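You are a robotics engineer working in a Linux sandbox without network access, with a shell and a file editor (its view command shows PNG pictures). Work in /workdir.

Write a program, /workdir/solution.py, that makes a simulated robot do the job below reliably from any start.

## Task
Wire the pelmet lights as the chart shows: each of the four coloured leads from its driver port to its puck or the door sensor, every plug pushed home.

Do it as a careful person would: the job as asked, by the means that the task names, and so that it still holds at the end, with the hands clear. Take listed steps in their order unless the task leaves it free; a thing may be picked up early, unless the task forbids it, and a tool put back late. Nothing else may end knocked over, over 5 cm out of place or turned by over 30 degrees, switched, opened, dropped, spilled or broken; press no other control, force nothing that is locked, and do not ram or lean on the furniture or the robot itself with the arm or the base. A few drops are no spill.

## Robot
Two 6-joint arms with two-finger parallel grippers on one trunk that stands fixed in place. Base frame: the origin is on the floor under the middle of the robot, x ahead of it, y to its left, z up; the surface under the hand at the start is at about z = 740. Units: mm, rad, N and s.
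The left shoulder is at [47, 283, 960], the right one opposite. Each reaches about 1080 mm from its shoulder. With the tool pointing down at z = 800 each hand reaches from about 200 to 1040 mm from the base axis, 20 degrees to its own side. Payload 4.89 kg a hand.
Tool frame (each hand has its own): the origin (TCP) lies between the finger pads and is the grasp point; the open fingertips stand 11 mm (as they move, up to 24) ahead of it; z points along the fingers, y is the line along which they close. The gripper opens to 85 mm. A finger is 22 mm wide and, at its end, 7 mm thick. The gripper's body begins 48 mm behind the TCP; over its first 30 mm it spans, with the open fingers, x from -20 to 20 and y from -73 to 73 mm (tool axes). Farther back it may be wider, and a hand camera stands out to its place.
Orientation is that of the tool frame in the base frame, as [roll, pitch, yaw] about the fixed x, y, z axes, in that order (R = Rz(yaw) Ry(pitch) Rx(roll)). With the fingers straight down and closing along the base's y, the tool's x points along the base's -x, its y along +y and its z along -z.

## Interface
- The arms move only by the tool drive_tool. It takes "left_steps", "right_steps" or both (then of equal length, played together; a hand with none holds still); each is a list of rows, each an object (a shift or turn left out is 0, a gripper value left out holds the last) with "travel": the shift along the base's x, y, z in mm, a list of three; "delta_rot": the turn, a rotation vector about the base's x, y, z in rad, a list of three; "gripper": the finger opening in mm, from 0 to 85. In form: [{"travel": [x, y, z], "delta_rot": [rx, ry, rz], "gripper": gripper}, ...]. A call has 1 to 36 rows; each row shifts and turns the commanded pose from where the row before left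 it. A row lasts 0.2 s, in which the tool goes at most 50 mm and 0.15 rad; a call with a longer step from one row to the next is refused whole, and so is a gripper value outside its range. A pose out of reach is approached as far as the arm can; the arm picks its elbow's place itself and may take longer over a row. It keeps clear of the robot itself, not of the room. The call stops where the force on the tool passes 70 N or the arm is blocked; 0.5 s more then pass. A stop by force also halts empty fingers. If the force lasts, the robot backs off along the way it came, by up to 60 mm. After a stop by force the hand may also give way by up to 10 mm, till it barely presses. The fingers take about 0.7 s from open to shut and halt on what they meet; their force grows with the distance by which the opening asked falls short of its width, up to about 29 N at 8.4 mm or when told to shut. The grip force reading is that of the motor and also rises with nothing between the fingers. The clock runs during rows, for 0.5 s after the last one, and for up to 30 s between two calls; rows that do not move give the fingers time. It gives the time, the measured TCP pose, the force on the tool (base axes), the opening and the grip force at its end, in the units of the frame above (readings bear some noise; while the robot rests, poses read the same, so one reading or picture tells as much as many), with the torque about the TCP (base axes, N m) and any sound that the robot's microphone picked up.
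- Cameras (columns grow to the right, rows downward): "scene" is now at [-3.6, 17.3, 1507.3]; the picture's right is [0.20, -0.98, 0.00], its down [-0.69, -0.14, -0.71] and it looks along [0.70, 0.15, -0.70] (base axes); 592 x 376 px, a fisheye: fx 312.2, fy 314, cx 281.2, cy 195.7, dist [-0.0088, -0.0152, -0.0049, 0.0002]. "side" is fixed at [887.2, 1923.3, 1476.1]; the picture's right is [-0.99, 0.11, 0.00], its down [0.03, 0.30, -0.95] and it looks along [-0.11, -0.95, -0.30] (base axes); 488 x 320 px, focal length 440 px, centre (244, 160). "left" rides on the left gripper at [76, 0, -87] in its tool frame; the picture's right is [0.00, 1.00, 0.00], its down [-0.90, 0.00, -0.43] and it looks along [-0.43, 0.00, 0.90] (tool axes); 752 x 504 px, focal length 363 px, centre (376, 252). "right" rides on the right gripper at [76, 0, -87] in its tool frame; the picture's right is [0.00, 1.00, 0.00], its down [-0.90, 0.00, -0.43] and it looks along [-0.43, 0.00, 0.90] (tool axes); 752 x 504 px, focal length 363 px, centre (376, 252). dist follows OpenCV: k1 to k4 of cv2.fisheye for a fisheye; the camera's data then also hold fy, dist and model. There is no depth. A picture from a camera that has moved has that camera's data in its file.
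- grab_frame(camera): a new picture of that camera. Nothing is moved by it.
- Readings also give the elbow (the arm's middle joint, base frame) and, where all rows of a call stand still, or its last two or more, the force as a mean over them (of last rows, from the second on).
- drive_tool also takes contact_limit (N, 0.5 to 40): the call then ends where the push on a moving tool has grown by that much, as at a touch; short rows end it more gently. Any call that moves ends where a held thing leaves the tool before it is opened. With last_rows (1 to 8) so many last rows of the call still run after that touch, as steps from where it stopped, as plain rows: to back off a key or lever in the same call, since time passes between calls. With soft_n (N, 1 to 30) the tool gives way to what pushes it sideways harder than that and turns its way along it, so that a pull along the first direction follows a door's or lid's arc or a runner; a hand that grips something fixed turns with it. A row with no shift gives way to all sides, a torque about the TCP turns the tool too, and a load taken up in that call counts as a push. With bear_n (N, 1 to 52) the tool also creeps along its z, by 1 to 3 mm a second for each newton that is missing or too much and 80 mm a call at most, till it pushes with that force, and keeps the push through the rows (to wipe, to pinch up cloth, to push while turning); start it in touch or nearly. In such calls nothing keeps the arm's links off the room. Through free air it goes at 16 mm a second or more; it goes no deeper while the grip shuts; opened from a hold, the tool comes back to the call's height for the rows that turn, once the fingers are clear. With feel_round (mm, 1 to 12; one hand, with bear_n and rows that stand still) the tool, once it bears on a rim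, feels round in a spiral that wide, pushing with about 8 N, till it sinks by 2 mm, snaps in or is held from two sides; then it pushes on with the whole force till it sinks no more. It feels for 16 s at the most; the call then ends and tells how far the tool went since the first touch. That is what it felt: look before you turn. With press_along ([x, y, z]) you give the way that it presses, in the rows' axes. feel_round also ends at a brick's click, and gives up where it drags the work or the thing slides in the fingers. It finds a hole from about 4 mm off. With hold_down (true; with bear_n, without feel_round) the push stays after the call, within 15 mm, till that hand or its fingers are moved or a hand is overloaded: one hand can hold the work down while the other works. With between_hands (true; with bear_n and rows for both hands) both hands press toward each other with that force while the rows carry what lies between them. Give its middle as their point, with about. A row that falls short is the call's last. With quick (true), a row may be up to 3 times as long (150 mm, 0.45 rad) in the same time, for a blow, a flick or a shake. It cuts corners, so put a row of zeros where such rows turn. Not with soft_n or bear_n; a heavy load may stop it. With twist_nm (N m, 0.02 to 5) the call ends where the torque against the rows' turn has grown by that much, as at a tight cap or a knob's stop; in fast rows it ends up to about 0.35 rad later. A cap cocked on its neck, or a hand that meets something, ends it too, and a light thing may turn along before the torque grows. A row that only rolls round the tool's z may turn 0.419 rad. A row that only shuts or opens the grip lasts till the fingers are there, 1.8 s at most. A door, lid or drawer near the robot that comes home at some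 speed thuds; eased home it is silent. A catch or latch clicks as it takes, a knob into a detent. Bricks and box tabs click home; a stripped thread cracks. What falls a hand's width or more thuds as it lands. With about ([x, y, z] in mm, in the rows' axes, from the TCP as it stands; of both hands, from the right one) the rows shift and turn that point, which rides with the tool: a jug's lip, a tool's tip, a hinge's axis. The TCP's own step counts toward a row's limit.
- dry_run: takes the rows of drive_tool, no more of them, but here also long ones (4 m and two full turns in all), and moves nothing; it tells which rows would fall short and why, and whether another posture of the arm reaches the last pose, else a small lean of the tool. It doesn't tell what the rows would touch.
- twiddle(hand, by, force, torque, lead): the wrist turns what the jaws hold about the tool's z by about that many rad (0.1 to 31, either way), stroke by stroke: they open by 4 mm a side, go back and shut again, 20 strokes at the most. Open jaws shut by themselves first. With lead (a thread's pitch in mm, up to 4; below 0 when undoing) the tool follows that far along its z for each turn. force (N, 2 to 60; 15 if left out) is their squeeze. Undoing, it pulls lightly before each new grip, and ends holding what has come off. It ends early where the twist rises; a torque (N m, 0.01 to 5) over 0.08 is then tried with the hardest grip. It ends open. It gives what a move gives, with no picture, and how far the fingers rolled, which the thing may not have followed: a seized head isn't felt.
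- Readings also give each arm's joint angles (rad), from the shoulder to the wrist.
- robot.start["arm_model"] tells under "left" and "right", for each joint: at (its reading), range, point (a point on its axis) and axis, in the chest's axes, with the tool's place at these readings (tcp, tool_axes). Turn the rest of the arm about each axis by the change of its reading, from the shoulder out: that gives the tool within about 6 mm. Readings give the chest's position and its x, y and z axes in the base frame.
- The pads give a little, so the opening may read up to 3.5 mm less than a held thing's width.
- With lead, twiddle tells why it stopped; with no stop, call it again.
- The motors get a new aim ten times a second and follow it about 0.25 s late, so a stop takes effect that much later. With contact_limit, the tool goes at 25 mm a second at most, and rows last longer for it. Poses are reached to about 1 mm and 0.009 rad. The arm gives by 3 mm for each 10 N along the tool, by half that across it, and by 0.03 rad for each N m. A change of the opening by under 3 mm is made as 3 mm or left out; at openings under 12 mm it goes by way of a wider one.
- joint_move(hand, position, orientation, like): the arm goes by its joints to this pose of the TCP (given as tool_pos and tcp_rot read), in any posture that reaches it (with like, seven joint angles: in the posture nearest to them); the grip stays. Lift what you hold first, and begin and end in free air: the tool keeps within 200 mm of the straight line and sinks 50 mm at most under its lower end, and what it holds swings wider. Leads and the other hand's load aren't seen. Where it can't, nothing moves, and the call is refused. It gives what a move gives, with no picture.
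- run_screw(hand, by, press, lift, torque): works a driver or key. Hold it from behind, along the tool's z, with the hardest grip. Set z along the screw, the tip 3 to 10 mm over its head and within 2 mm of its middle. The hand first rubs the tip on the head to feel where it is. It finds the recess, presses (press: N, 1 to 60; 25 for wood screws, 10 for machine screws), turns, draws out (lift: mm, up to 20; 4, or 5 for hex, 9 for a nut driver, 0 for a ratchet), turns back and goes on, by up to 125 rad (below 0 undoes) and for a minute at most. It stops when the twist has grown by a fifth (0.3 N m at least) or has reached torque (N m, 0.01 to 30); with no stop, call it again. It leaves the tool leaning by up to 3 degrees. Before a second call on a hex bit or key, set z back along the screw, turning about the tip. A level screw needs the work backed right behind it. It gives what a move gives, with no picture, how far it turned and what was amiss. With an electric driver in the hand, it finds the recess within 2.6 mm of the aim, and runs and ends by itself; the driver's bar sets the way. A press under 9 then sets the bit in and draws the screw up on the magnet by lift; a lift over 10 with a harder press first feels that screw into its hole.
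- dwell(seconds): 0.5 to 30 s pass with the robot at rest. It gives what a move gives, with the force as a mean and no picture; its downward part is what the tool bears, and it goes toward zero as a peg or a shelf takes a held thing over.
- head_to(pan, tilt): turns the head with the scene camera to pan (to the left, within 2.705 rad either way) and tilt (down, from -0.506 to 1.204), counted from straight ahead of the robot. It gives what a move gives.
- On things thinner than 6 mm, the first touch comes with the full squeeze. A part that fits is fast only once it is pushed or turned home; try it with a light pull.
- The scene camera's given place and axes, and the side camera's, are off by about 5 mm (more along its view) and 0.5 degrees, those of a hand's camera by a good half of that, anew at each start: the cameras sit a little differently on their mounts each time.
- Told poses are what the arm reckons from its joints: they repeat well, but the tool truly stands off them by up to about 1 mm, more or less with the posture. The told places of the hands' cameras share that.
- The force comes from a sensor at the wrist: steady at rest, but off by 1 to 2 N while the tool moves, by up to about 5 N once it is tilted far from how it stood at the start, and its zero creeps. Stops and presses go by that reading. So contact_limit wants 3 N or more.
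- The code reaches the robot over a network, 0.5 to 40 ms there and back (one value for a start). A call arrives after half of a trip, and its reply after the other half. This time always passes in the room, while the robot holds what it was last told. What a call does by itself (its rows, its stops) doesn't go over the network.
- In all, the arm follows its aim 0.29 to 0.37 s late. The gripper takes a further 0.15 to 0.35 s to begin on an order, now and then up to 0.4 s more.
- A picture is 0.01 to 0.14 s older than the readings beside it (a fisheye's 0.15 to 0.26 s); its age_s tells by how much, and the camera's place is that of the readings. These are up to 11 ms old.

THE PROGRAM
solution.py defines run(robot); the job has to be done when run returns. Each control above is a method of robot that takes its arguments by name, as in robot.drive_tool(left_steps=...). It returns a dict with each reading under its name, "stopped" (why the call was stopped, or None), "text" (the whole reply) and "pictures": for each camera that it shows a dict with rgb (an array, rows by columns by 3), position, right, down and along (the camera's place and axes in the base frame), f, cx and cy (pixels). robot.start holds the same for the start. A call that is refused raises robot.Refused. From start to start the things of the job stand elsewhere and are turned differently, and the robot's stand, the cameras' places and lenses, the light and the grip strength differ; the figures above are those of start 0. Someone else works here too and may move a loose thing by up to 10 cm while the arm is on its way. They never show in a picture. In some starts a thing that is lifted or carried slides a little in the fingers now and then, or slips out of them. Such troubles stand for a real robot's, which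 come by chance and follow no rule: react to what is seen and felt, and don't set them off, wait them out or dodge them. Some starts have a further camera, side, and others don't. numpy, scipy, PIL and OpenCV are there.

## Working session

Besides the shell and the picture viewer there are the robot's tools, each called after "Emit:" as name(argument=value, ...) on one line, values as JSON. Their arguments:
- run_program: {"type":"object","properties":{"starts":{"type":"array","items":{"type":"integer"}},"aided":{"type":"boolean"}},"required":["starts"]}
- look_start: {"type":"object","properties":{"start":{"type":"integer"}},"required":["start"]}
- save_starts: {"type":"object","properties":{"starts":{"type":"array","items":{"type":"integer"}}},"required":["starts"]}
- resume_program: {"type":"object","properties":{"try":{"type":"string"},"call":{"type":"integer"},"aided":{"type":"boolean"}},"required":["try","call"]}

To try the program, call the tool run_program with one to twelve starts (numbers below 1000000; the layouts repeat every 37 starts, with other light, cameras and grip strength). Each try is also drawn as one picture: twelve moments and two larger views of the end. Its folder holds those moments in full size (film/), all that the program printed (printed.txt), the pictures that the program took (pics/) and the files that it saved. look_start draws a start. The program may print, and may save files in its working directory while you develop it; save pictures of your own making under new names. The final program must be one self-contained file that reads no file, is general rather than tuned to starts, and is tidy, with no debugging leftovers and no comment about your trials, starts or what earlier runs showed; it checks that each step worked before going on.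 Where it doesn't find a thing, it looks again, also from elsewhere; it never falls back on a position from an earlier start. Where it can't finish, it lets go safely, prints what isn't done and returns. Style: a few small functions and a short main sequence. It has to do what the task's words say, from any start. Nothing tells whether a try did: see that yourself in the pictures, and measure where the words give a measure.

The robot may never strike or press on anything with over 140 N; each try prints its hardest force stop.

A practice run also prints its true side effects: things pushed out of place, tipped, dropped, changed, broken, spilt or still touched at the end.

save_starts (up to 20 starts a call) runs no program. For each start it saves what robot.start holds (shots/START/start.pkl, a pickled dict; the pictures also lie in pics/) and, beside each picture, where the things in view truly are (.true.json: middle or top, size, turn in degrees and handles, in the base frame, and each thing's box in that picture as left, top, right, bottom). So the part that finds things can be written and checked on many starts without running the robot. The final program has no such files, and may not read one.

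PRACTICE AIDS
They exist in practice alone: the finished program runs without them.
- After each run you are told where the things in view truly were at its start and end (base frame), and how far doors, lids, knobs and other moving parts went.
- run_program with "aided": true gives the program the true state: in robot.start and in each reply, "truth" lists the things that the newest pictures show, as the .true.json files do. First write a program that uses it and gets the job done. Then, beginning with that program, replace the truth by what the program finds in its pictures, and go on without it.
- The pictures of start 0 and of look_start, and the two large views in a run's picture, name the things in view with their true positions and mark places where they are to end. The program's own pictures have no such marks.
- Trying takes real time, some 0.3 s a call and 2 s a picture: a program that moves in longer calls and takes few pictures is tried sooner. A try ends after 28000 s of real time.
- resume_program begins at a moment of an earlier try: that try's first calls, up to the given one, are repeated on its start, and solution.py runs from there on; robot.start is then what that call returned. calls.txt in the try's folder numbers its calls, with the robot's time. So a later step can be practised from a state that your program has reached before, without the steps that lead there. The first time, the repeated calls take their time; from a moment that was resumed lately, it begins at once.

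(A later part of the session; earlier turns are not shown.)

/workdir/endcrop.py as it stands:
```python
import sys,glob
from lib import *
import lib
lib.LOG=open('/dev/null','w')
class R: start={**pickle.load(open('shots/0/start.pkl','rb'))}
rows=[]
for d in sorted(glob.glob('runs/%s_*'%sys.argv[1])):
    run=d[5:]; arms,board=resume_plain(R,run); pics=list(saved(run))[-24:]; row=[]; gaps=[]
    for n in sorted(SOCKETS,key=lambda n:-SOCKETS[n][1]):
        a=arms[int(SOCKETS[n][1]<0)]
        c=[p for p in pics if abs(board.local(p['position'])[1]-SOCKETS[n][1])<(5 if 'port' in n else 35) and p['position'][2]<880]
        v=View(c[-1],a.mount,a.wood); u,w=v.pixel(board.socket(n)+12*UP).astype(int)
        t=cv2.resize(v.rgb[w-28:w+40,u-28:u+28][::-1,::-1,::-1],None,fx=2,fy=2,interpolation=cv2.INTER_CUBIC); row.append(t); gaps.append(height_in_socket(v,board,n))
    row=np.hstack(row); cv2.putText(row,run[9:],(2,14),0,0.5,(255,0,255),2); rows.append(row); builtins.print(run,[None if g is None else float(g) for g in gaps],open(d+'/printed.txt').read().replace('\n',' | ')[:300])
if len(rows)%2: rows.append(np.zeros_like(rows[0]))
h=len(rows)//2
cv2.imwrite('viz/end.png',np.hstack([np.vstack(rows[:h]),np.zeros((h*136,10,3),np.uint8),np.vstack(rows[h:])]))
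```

View /workdir/viz/end.png

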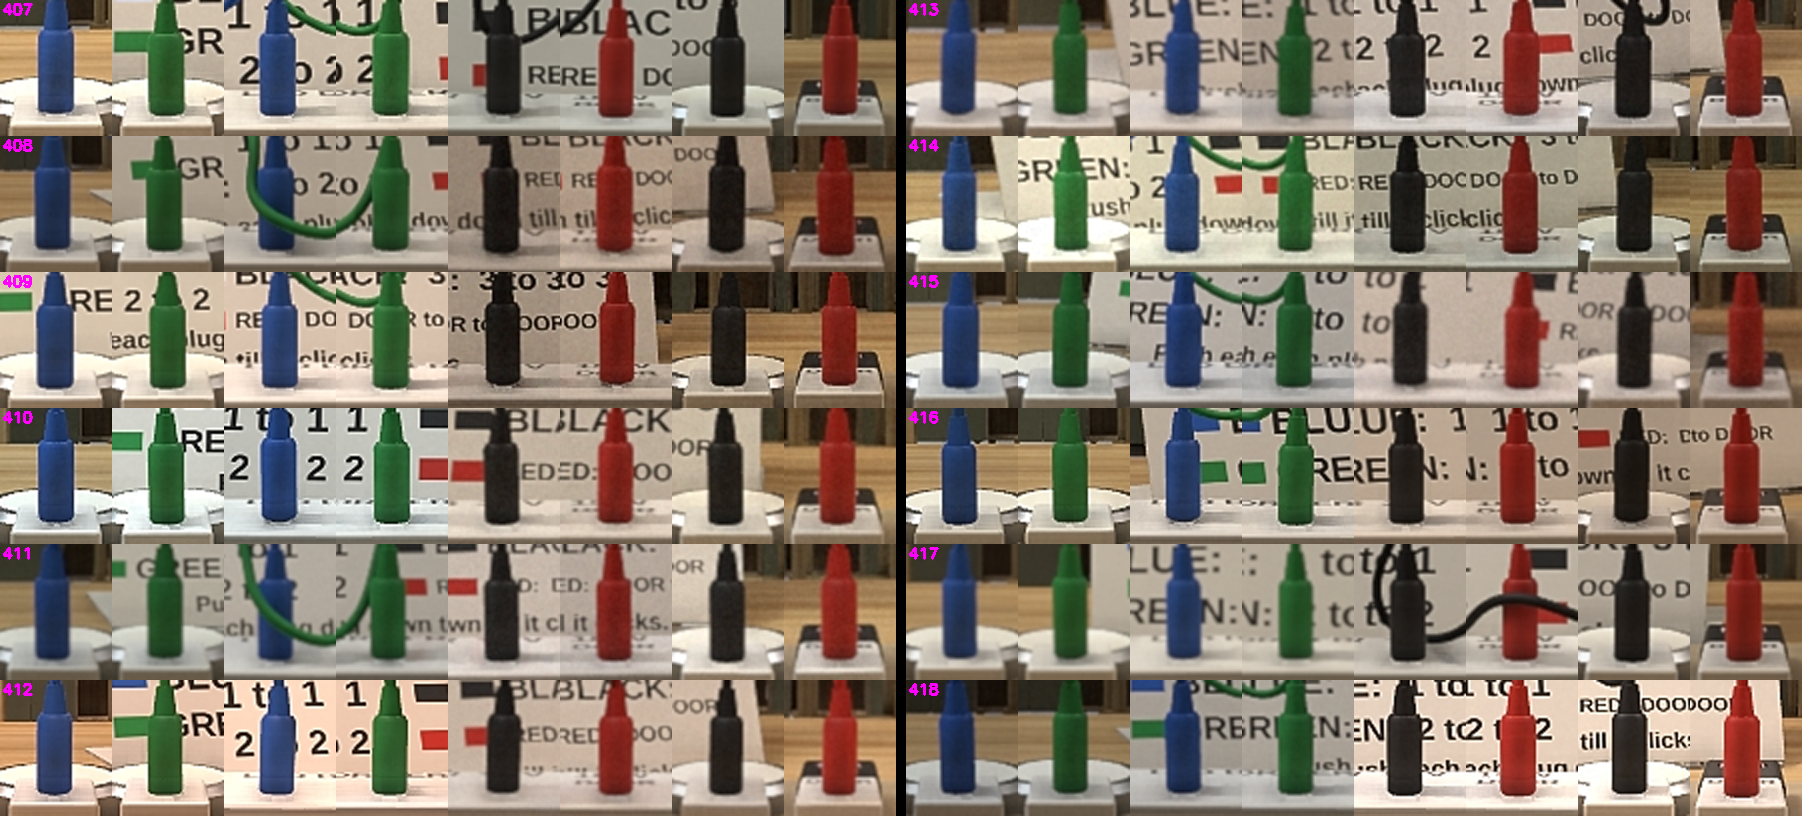

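Emit:
run_program(starts=[419,420,421,422,423,424,425,426,427,428,429,430])

```text
start 419: the program ran to its end; ended at 772 s after 467 calls; force stops 0; side effects: none; picture: runs/046_start419/film.png
truly, at the start (base frame, mm): blue lighting lead middle [767.0, -359.0, 743.0]; blue lead plug middle [712.0, -202.0, 746.0], turned 18.0 degrees; green lighting lead middle [813.0, 215.0, 743.0]; green lead plug middle [818.0, 49.0, 746.0], turned 179.0 degrees; green lead plug middle [799.0, 381.0, 746.0], turned 3.0 degrees; black lighting lead middle [810.0, 146.0, 744.0]; black lead plug middle [767.0, -17.0, 746.0], turned 169.0 degrees; black lead plug middle [834.0, 310.0, 746.0], turned -7.0 degrees; red lighting lead middle [835.0, -262.0, 743.0]; red lead plug middle [829.0, -94.0, 746.0], turned 2.0 degrees; red lead plug middle [839.0, -430.0, 746.0], turned -178.0 degrees
truly, at the end (base frame, mm): blue lighting lead middle [919.0, 105.0, 837.0]; blue lead plug middle [903.0, 0.0, 801.0], turned 175.0 degrees; green lighting lead middle [907.0, 24.0, 828.0]; green lead plug middle [904.0, -40.0, 801.0], turned -179.0 degrees; green lead plug middle [874.0, 109.0, 791.0], turned -129.0 degrees; black lighting lead middle [923.0, -178.0, 840.0]; black lead plug middle [874.0, -230.0, 790.0], turned 171.0 degrees; black lead plug middle [904.0, -80.0, 800.0], turned -124.0 degrees; red lighting lead middle [917.0, -240.0, 842.0]; red lead plug middle [903.0, -120.0, 798.0], turned -126.0 degrees
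8 of 8 plugs are home.

start 420: the program ran to its end; ended at 814 s after 471 calls; force stops 0; side effects: none; picture: runs/046_start420/film.png
truly, at the start (base frame, mm): blue lighting lead middle [752.0, -256.0, 743.0]; blue lead plug middle [788.0, -94.0, 746.0], turned -14.0 degrees; blue lead plug middle [709.0, -417.0, 746.0], turned 166.0 degrees; green lighting lead middle [749.0, 258.0, 744.0]; green lead plug middle [753.0, 93.0, 746.0], turned 3.0 degrees; green lead plug middle [740.0, 423.0, 746.0], turned -178.0 degrees; black lighting lead middle [705.0, 340.0, 745.0]; black lead plug middle [721.0, 178.0, 746.0], turned -178.0 degrees; black lead plug middle [678.0, 501.0, 746.0], turned 6.0 degrees; red lighting lead middle [773.0, -189.0, 748.0]; red lead plug middle [789.0, -21.0, 746.0], turned -6.0 degrees; red lead plug middle [752.0, -356.0, 746.0], turned 174.0 degrees
truly, at the end (base frame, mm): blue lighting lead middle [870.0, 207.0, 835.0]; blue lead plug middle [853.0, 100.0, 801.0], turned -170.0 degrees; green lighting lead middle [876.0, 143.0, 842.0]; green lead plug middle [852.0, 60.0, 800.0], turned -72.0 degrees; green lead plug middle [825.0, 210.0, 790.0], turned -4.0 degrees; black lighting lead middle [852.0, -32.0, 840.0]; black lead plug middle [825.0, -130.0, 790.0], turned -9.0 degrees; black lead plug middle [854.0, 20.0, 801.0], turned -179.0 degrees; red lighting lead middle [863.0, -140.0, 838.0]; red lead plug middle [853.0, -20.0, 798.0], turned -135.0 degrees; red lead plug middle [824.0, -240.0, 788.0], turned 174.0 degrees
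8 of 8 plugs are home.

start 421: the program ran to its end; ended at 653 s after 391 calls; force stops 0; side effects: none; picture: runs/046_start421/film.png
truly, at the start (base frame, mm): blue lighting lead middle [769.0, -404.0, 743.0]; blue lead plug middle [754.0, -238.0, 746.0], turned 5.0 degrees; blue lead plug middle [775.0, -570.0, 746.0], turned -176.0 degrees; green lighting lead middle [810.0, 93.0, 743.0]; green lead plug middle [775.0, -70.0, 746.0], turned 169.0 degrees; green lead plug middle [837.0, 257.0, 746.0], turned -11.0 degrees; black lighting lead middle [749.0, 169.0, 743.0]; black lead plug middle [703.0, 9.0, 746.0], turned 165.0 degrees; black lead plug middle [787.0, 331.0, 746.0], turned -15.0 degrees; red lighting lead middle [740.0, -232.0, 744.0]; red lead plug middle [721.0, -63.0, 746.0], turned 13.0 degrees; red lead plug middle [793.0, -392.0, 746.0], turned -160.0 degrees
truly, at the end (base frame, mm): blue lighting lead middle [912.0, 51.0, 833.0]; blue lead plug middle [903.0, -50.0, 800.0], turned 176.0 degrees; green lighting lead middle [926.0, 5.0, 842.0]; green lead plug middle [902.0, -90.0, 800.0], turned -39.0 degrees; green lead plug middle [874.0, 60.0, 790.0], turned 5.0 degrees; black lighting lead middle [921.0, -228.0, 841.0]; black lead plug middle [873.0, -280.0, 790.0], turned 174.0 degrees; black lead plug middle [902.0, -131.0, 801.0], turned -129.0 degrees; red lighting lead middle [917.0, -281.0, 845.0]; red lead plug middle [903.0, -170.0, 798.0], turned 12.0 degrees
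8 of 8 plugs are home.

start 422: the program ran to its end; ended at 683 s after 384 calls; force stops 0; side effects: none; picture: runs/046_start422/film.png
truly, at the start (base frame, mm): blue lighting lead middle [580.0, -188.0, 743.0]; blue lead plug middle [595.0, -22.0, 746.0], turned -7.0 degrees; blue lead plug middle [556.0, -353.0, 746.0], turned 173.0 degrees; green lighting lead middle [649.0, 222.0, 743.0]; green lead plug middle [656.0, 55.0, 746.0], turned -176.0 degrees; green lead plug middle [634.0, 387.0, 746.0], turned 4.0 degrees; black lighting lead middle [565.0, 211.0, 743.0]; black lead plug middle [573.0, 45.0, 746.0], turned -176.0 degrees; black lead plug middle [549.0, 376.0, 746.0], turned 4.0 degrees; red lighting lead middle [688.0, -175.0, 743.0]; red lead plug middle [696.0, -6.0, 746.0], turned -1.0 degrees; red lead plug middle [685.0, -343.0, 746.0], turned 178.0 degrees
truly, at the end (base frame, mm): blue lighting lead middle [764.0, 220.0, 839.0]; blue lead plug middle [753.0, 100.0, 801.0], turned -75.0 degrees; green lighting lead middle [781.0, 123.0, 835.0]; green lead plug middle [753.0, 59.0, 800.0], turned 177.0 degrees; green lead plug middle [724.0, 210.0, 790.0], turned -123.0 degrees; black lighting lead middle [777.0, -75.0, 846.0]; black lead plug middle [724.0, -130.0, 790.0], turned 179.0 degrees; black lead plug middle [753.0, 20.0, 801.0], turned -113.0 degrees; red lighting lead middle [762.0, -141.0, 845.0]; red lead plug middle [753.0, -20.0, 798.0], turned -97.0 degrees; red lead plug middle [724.0, -240.0, 788.0], turned 177.0 degrees
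8 of 8 plugs are home.

start 423: the program ran to its end; ended at 761 s after 434 calls; force stops 0; side effects: none; picture: runs/046_start423/film.png
truly, at the start (base frame, mm): blue lighting lead middle [698.0, -269.0, 743.0]; blue lead plug middle [681.0, -103.0, 746.0], turned 4.0 degrees; blue lead plug middle [706.0, -435.0, 746.0], turned -176.0 degrees; green lighting lead middle [699.0, 223.0, 743.0]; green lead plug middle [677.0, 57.0, 746.0], turned 174.0 degrees; green lead plug middle [712.0, 388.0, 746.0], turned -6.0 degrees; black lighting lead middle [629.0, 215.0, 743.0]; black lead plug middle [637.0, 49.0, 746.0], turned -176.0 degrees; black lead plug middle [613.0, 380.0, 746.0], turned 4.0 degrees; red lighting lead middle [715.0, -161.0, 743.0]; red lead plug middle [722.0, 8.0, 746.0], turned -3.0 degrees; red lead plug middle [694.0, -328.0, 746.0], turned -45.0 degrees
truly, at the end (base frame, mm): blue lighting lead middle [813.0, 201.0, 833.0]; blue lead plug middle [803.0, 100.0, 800.0], turned 177.0 degrees; green lighting lead middle [832.0, 123.0, 833.0]; green lead plug middle [803.0, 60.0, 800.0], turned -180.0 degrees; green lead plug middle [775.0, 209.0, 790.0], turned -131.0 degrees; black lighting lead middle [821.0, -68.0, 849.0]; black lead plug middle [774.0, -130.0, 790.0], turned 177.0 degrees; black lead plug middle [803.0, 20.0, 800.0], turned -108.0 degrees; red lighting lead middle [819.0, -127.0, 839.0]; red lead plug middle [803.0, -20.0, 798.0], turned -3.0 degrees; red lead plug middle [774.0, -240.0, 788.0], turned -70.0 degrees
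8 of 8 plugs are home.

start 424: the program ran to its end; ended at 707 s after 412 calls; force stops 0; side effects: none; picture: runs/046_start424/film.png
truly, at the start (base frame, mm): blue lighting lead middle [771.0, -332.0, 743.0]; blue lead plug middle [730.0, -171.0, 746.0], turned 13.0 degrees; blue lead plug middle [805.0, -495.0, 746.0], turned -167.0 degrees; green lighting lead middle [664.0, 138.0, 744.0]; green lead plug middle [652.0, -28.0, 746.0], turned 178.0 degrees; green lead plug middle [672.0, 304.0, 746.0], turned -13.0 degrees; black lighting lead middle [681.0, 248.0, 743.0]; black lead plug middle [704.0, 83.0, 746.0], turned -172.0 degrees; black lead plug middle [651.0, 411.0, 746.0], turned 8.0 degrees; red lighting lead middle [727.0, -264.0, 744.0]; red lead plug middle [746.0, -97.0, 746.0], turned 164.0 degrees; red lead plug middle [660.0, -423.0, 746.0], turned 165.0 degrees
truly, at the end (base frame, mm): blue lighting lead middle [863.0, 151.0, 832.0]; blue lead plug middle [853.0, 50.0, 801.0], turned 174.0 degrees; green lighting lead middle [883.0, 76.0, 837.0]; green lead plug middle [854.0, 10.0, 800.0], turned 176.0 degrees; green lead plug middle [825.0, 160.0, 790.0], turned -120.0 degrees; black lighting lead middle [871.0, -126.0, 834.0]; black lead plug middle [825.0, -180.0, 791.0], turned -177.0 degrees; black lead plug middle [853.0, -30.0, 800.0], turned -122.0 degrees; red lighting lead middle [867.0, -195.0, 831.0]; red lead plug middle [853.0, -70.0, 798.0], turned -169.0 degrees
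8 of 8 plugs are home.

start 425: the program ran to its end; ended at 786 s after 435 calls; force stops 0; side effects: none; picture: runs/046_start425/film.png
truly, at the start (base frame, mm): blue lighting lead middle [748.0, -235.0, 743.0]; blue lead plug middle [695.0, -77.0, 746.0], turned 17.0 degrees; blue lead plug middle [793.0, -395.0, 746.0], turned -163.0 degrees; green lighting lead middle [752.0, 102.0, 743.0]; green lead plug middle [783.0, -62.0, 746.0], turned -169.0 degrees; green lead plug middle [720.0, 265.0, 746.0], turned 11.0 degrees; black lighting lead middle [787.0, 194.0, 748.0]; black lead plug middle [785.0, 29.0, 746.0], turned -179.0 degrees; black lead plug middle [776.0, 361.0, 746.0], turned 2.0 degrees; red lighting lead middle [663.0, -277.0, 743.0]; red lead plug middle [655.0, -108.0, 746.0], turned 1.0 degrees; red lead plug middle [663.0, -445.0, 746.0], turned -179.0 degrees
truly, at the end (base frame, mm): blue lighting lead middle [867.0, 122.0, 836.0]; blue lead plug middle [853.0, 0.0, 800.0], turned -42.0 degrees; green lighting lead middle [869.0, 55.0, 843.0]; green lead plug middle [853.0, -41.0, 800.0], turned -15.0 degrees; green lead plug middle [824.0, 110.0, 790.0], turned -5.0 degrees; black lighting lead middle [848.0, -157.0, 807.0]; black lead plug middle [824.0, -230.0, 791.0], turned -16.0 degrees; black lead plug middle [853.0, -80.0, 801.0], turned -6.0 degrees; red lighting lead middle [863.0, -225.0, 839.0]; red lead plug middle [853.0, -120.0, 798.0], turned 4.0 degrees
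8 of 8 plugs are home.

start 426: the program ran to its end; ended at 954 s after 541 calls; force stops 0; side effects: none; picture: runs/046_start426/film.png
truly, at the start (base frame, mm): blue lighting lead middle [765.0, -315.0, 743.0]; blue lead plug middle [785.0, -148.0, 746.0], turned 2.0 degrees; blue lead plug middle [798.0, -480.0, 746.0], turned -178.0 degrees; green lighting lead middle [776.0, 242.0, 743.0]; green lead plug middle [746.0, 77.0, 746.0], turned 164.0 degrees; green lead plug middle [837.0, 397.0, 746.0], turned -16.0 degrees; black lighting lead middle [682.0, 122.0, 743.0]; black lead plug middle [691.0, -44.0, 746.0], turned -175.0 degrees; black lead plug middle [665.0, 287.0, 746.0], turned 4.0 degrees; red lighting lead middle [760.0, -166.0, 743.0]; red lead plug middle [762.0, 3.0, 746.0], turned -2.0 degrees; red lead plug middle [751.0, -334.0, 746.0], turned 179.0 degrees
truly, at the end (base frame, mm): blue lighting lead middle [844.0, 154.0, 830.0]; blue lead plug middle [853.0, 50.0, 800.0], turned -180.0 degrees; green lighting lead middle [876.0, 72.0, 847.0]; green lead plug middle [852.0, 10.0, 800.0], turned 157.0 degrees; green lead plug middle [824.0, 160.0, 790.0], turned 0.0 degrees; black lighting lead middle [876.0, -120.0, 847.0]; black lead plug middle [824.0, -180.0, 790.0], turned 175.0 degrees; black lead plug middle [852.0, -30.0, 800.0], turned -79.0 degrees; red lighting lead middle [863.0, -192.0, 842.0]; red lead plug middle [853.0, -70.0, 798.0], turned -145.0 degrees
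8 of 8 plugs are home.

start 427: the program ran to its end; ended at 912 s after 560 calls; force stops 0; side effects: none; picture: runs/046_start427/film.png
truly, at the start (base frame, mm): blue lighting lead middle [627.0, -233.0, 743.0]; blue lead plug middle [634.0, -67.0, 746.0], turned -4.0 degrees; blue lead plug middle [613.0, -399.0, 746.0], turned 177.0 degrees; green lighting lead middle [719.0, 301.0, 743.0]; green lead plug middle [678.0, 139.0, 746.0], turned 167.0 degrees; black lighting lead middle [622.0, 173.0, 743.0]; black lead plug middle [608.0, 7.0, 746.0], turned 177.0 degrees; black lead plug middle [628.0, 338.0, 746.0], turned -3.0 degrees; red lighting lead middle [738.0, -181.0, 743.0]; red lead plug middle [733.0, -13.0, 746.0], turned 2.0 degrees; red lead plug middle [745.0, -350.0, 746.0], turned -178.0 degrees
truly, at the end (base frame, mm): blue lighting lead middle [814.0, 225.0, 838.0]; blue lead plug middle [803.0, 100.0, 800.0], turned -112.0 degrees; green lighting lead middle [830.0, 122.0, 832.0]; green lead plug middle [804.0, 60.0, 801.0], turned -178.0 degrees; green lead plug middle [775.0, 210.0, 790.0], turned -149.0 degrees; black lighting lead middle [824.0, -74.0, 845.0]; black lead plug middle [775.0, -130.0, 790.0], turned -176.0 degrees; black lead plug middle [803.0, 20.0, 800.0], turned -120.0 degrees; red lighting lead middle [816.0, -139.0, 846.0]; red lead plug middle [803.0, -20.0, 798.0], turned -125.0 degrees; red lead plug middle [774.0, -240.0, 788.0], turned -173.0 degrees
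8 of 8 plugs are home.

start 428: the program ran to its end; ended at 753 s after 446 calls; force stops 0; side effects: none; picture: runs/046_start428/film.png
truly, at the start (base frame, mm): blue lighting lead middle [612.0, -169.0, 743.0]; blue lead plug middle [606.0, -2.0, 746.0], turned 1.0 degrees; blue lead plug middle [611.0, -335.0, 746.0], turned -179.0 degrees; green lighting lead middle [707.0, 249.0, 743.0]; green lead plug middle [707.0, 82.0, 746.0], turned -179.0 degrees; green lead plug middle [699.0, 414.0, 746.0], turned 1.0 degrees; black lighting lead middle [736.0, 304.0, 744.0]; black lead plug middle [742.0, 137.0, 746.0], turned 180.0 degrees; black lead plug middle [740.0, 469.0, 746.0], turned 0.0 degrees; red lighting lead middle [693.0, -141.0, 743.0]; red lead plug middle [672.0, 26.0, 746.0], turned 6.0 degrees; red lead plug middle [705.0, -309.0, 746.0], turned -174.0 degrees
truly, at the end (base frame, mm): blue lighting lead middle [819.0, 204.0, 836.0]; blue lead plug middle [803.0, 100.0, 801.0], turned -179.0 degrees; green lighting lead middle [823.0, 156.0, 840.0]; green lead plug middle [803.0, 60.0, 801.0], turned -30.0 degrees; green lead plug middle [775.0, 210.0, 790.0], turned 6.0 degrees; black lighting lead middle [828.0, -49.0, 840.0]; black lead plug middle [775.0, -130.0, 790.0], turned -88.0 degrees; black lead plug middle [803.0, 20.0, 800.0], turned 10.0 degrees; red lighting lead middle [814.0, -142.0, 840.0]; red lead plug middle [803.0, -20.0, 798.0], turned -125.0 degrees; red lead plug middle [774.0, -240.0, 788.0], turned 172.0 degrees
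8 of 8 plugs are home.

start 429: the program ran to its end; ended at 795 s after 458 calls; force stops 0; side effects: none; picture: runs/046_start429/film.png
truly, at the start (base frame, mm): blue lighting lead middle [692.0, -292.0, 743.0]; blue lead plug middle [687.0, -126.0, 746.0], turned 0.0 degrees; blue lead plug middle [689.0, -458.0, 746.0], turned -180.0 degrees; green lighting lead middle [769.0, 147.0, 743.0]; green lead plug middle [783.0, -20.0, 746.0], turned -174.0 degrees; green lead plug middle [747.0, 311.0, 746.0], turned 6.0 degrees; black lighting lead middle [714.0, 141.0, 743.0]; black lead plug middle [712.0, -26.0, 746.0], turned -179.0 degrees; black lead plug middle [708.0, 306.0, 746.0], turned 1.0 degrees; red lighting lead middle [785.0, -374.0, 743.0]; red lead plug middle [770.0, -206.0, 746.0], turned 7.0 degrees; red lead plug middle [811.0, -540.0, 746.0], turned -173.0 degrees
truly, at the end (base frame, mm): blue lighting lead middle [864.0, 51.0, 832.0]; blue lead plug middle [853.0, -50.0, 800.0], turned 178.0 degrees; green lighting lead middle [879.0, 1.0, 831.0]; green lead plug middle [854.0, -90.0, 800.0], turned -53.0 degrees; green lead plug middle [824.0, 60.0, 790.0], turned -10.0 degrees; black lighting lead middle [872.0, -225.0, 841.0]; black lead plug middle [824.0, -280.0, 790.0], turned 173.0 degrees; black lead plug middle [853.0, -130.0, 800.0], turned -124.0 degrees; red lighting lead middle [865.0, -277.0, 844.0]; red lead plug middle [853.0, -170.0, 798.0], turned 5.0 degrees
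8 of 8 plugs are home.

start 430: the program ran to its end; ended at 704 s after 396 calls; force stops 0; side effects: none; picture: runs/046_start430/film.png
truly, at the start (base frame, mm): blue lighting lead middle [628.0, -320.0, 743.0]; blue lead plug middle [643.0, -155.0, 746.0], turned -7.0 degrees; blue lead plug middle [605.0, -485.0, 746.0], turned 174.0 degrees; green lighting lead middle [707.0, 85.0, 743.0]; green lead plug middle [648.0, -71.0, 746.0], turned 170.0 degrees; green lead plug middle [706.0, 256.0, 746.0], turned -10.0 degrees; black lighting lead middle [694.0, 243.0, 743.0]; black lead plug middle [664.0, 79.0, 746.0], turned 171.0 degrees; black lead plug middle [716.0, 407.0, 746.0], turned -9.0 degrees; red lighting lead middle [716.0, -213.0, 743.0]; red lead plug middle [723.0, -44.0, 746.0], turned -4.0 degrees; red lead plug middle [700.0, -381.0, 746.0], turned 176.0 degrees
truly, at the end (base frame, mm): blue lighting lead middle [813.0, 101.0, 831.0]; blue lead plug middle [803.0, 0.0, 800.0], turned 176.0 degrees; green lighting lead middle [819.0, 58.0, 810.0]; green lead plug middle [803.0, -40.0, 800.0], turned -17.0 degrees; green lead plug middle [774.0, 110.0, 791.0], turned 4.0 degrees; black lighting lead middle [824.0, -182.0, 835.0]; black lead plug middle [774.0, -230.0, 790.0], turned 173.0 degrees; black lead plug middle [803.0, -80.0, 800.0], turned -135.0 degrees; red lighting lead middle [812.0, -243.0, 840.0]; red lead plug middle [803.0, -120.0, 799.0], turned -157.0 degrees; red lead plug middle [774.0, -340.0, 788.0], turned 173.0 degrees
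8 of 8 plugs are home.
```

```bash
cd /workdir; python3 endcrop.py 046; python3 - <<'EOF'
import cv2,glob,numpy as np
t=[]
for d in sorted(glob.glob('/workdir/runs/04[56]_*')):
    f=sorted(glob.glob(d+'/pics/*_right.png'))[-1]
    im=cv2.imread(f)[::-1,::-1][95:325,215:600]; im=cv2.resize(im,None,fx=0.78,fy=0.78,interpolation=cv2.INTER_AREA); cv2.putText(im,d[-3:],(2,14),0,0.5,(255,0,255),2); t.append(im)
cv2.imwrite('/workdir/viz/m.png',np.vstack([np.hstack(t[i:i+6]) for i in range(0,24,6)]))
EOF
```

```text
046_start419 [0.25, 1.0, 1.25, 1.0, -0.5, -0.5, 0.5, 0.5] 8 of 8 plugs are home. | 
046_start420 [0.75, 1.0, 1.5, 0.0, 0.5, -0.75, -0.75, 0.0] 8 of 8 plugs are home. | 
046_start421 [-0.25, 0.25, 0.0, 0.25, 0.0, 0.25, 0.25, 1.25] 8 of 8 plugs are home. | 
046_start422 [-0.25, 0.0, 0.5, -0.25, 0.0, 0.25, 1.0, 1.25] 8 of 8 plugs are home. | 
046_start423 [1.0, 1.0, 0.75, 1.0, 0.0, 1.0, 0.25, 1.5] 8 of 8 plugs are home. | 
046_start424 [0.75, 0.75, 0.5, -0.25, -0.5, -0.25, 0.5, 0.0] 8 of 8 plugs are home. | 
046_start425 [0.75, 0.0, 0.0, 1.25, 1.25, -0.5, -0.25, 0.5] 8 of 8 plugs are home. | 
046_start426 [1.25, 0.75, 0.75, 0.75, -0.75, 0.25, 0.75, 0.5] 8 of 8 plugs are home. | 
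046_start427 [0.25, 0.5, -0.25, 0.0, -0.5, -0.25, -0.75, -0.25] 8 of 8 plugs are home. | 
046_start428 [0.75, 0.25, 1.25, 1.5, -0.25, -0.25, 0.0, 1.25] 8 of 8 plugs are home. | 
046_start429 [0.0, 0.5, 0.5, 0.0, -0.5, 0.25, -0.5, 0.75] 8 of 8 plugs are home. | 
046_start430 [0.5, 1.0, 0.0, 0.25, -0.75, 0.75, 0.5, 0.75] 8 of 8 plugs are home. | 
```

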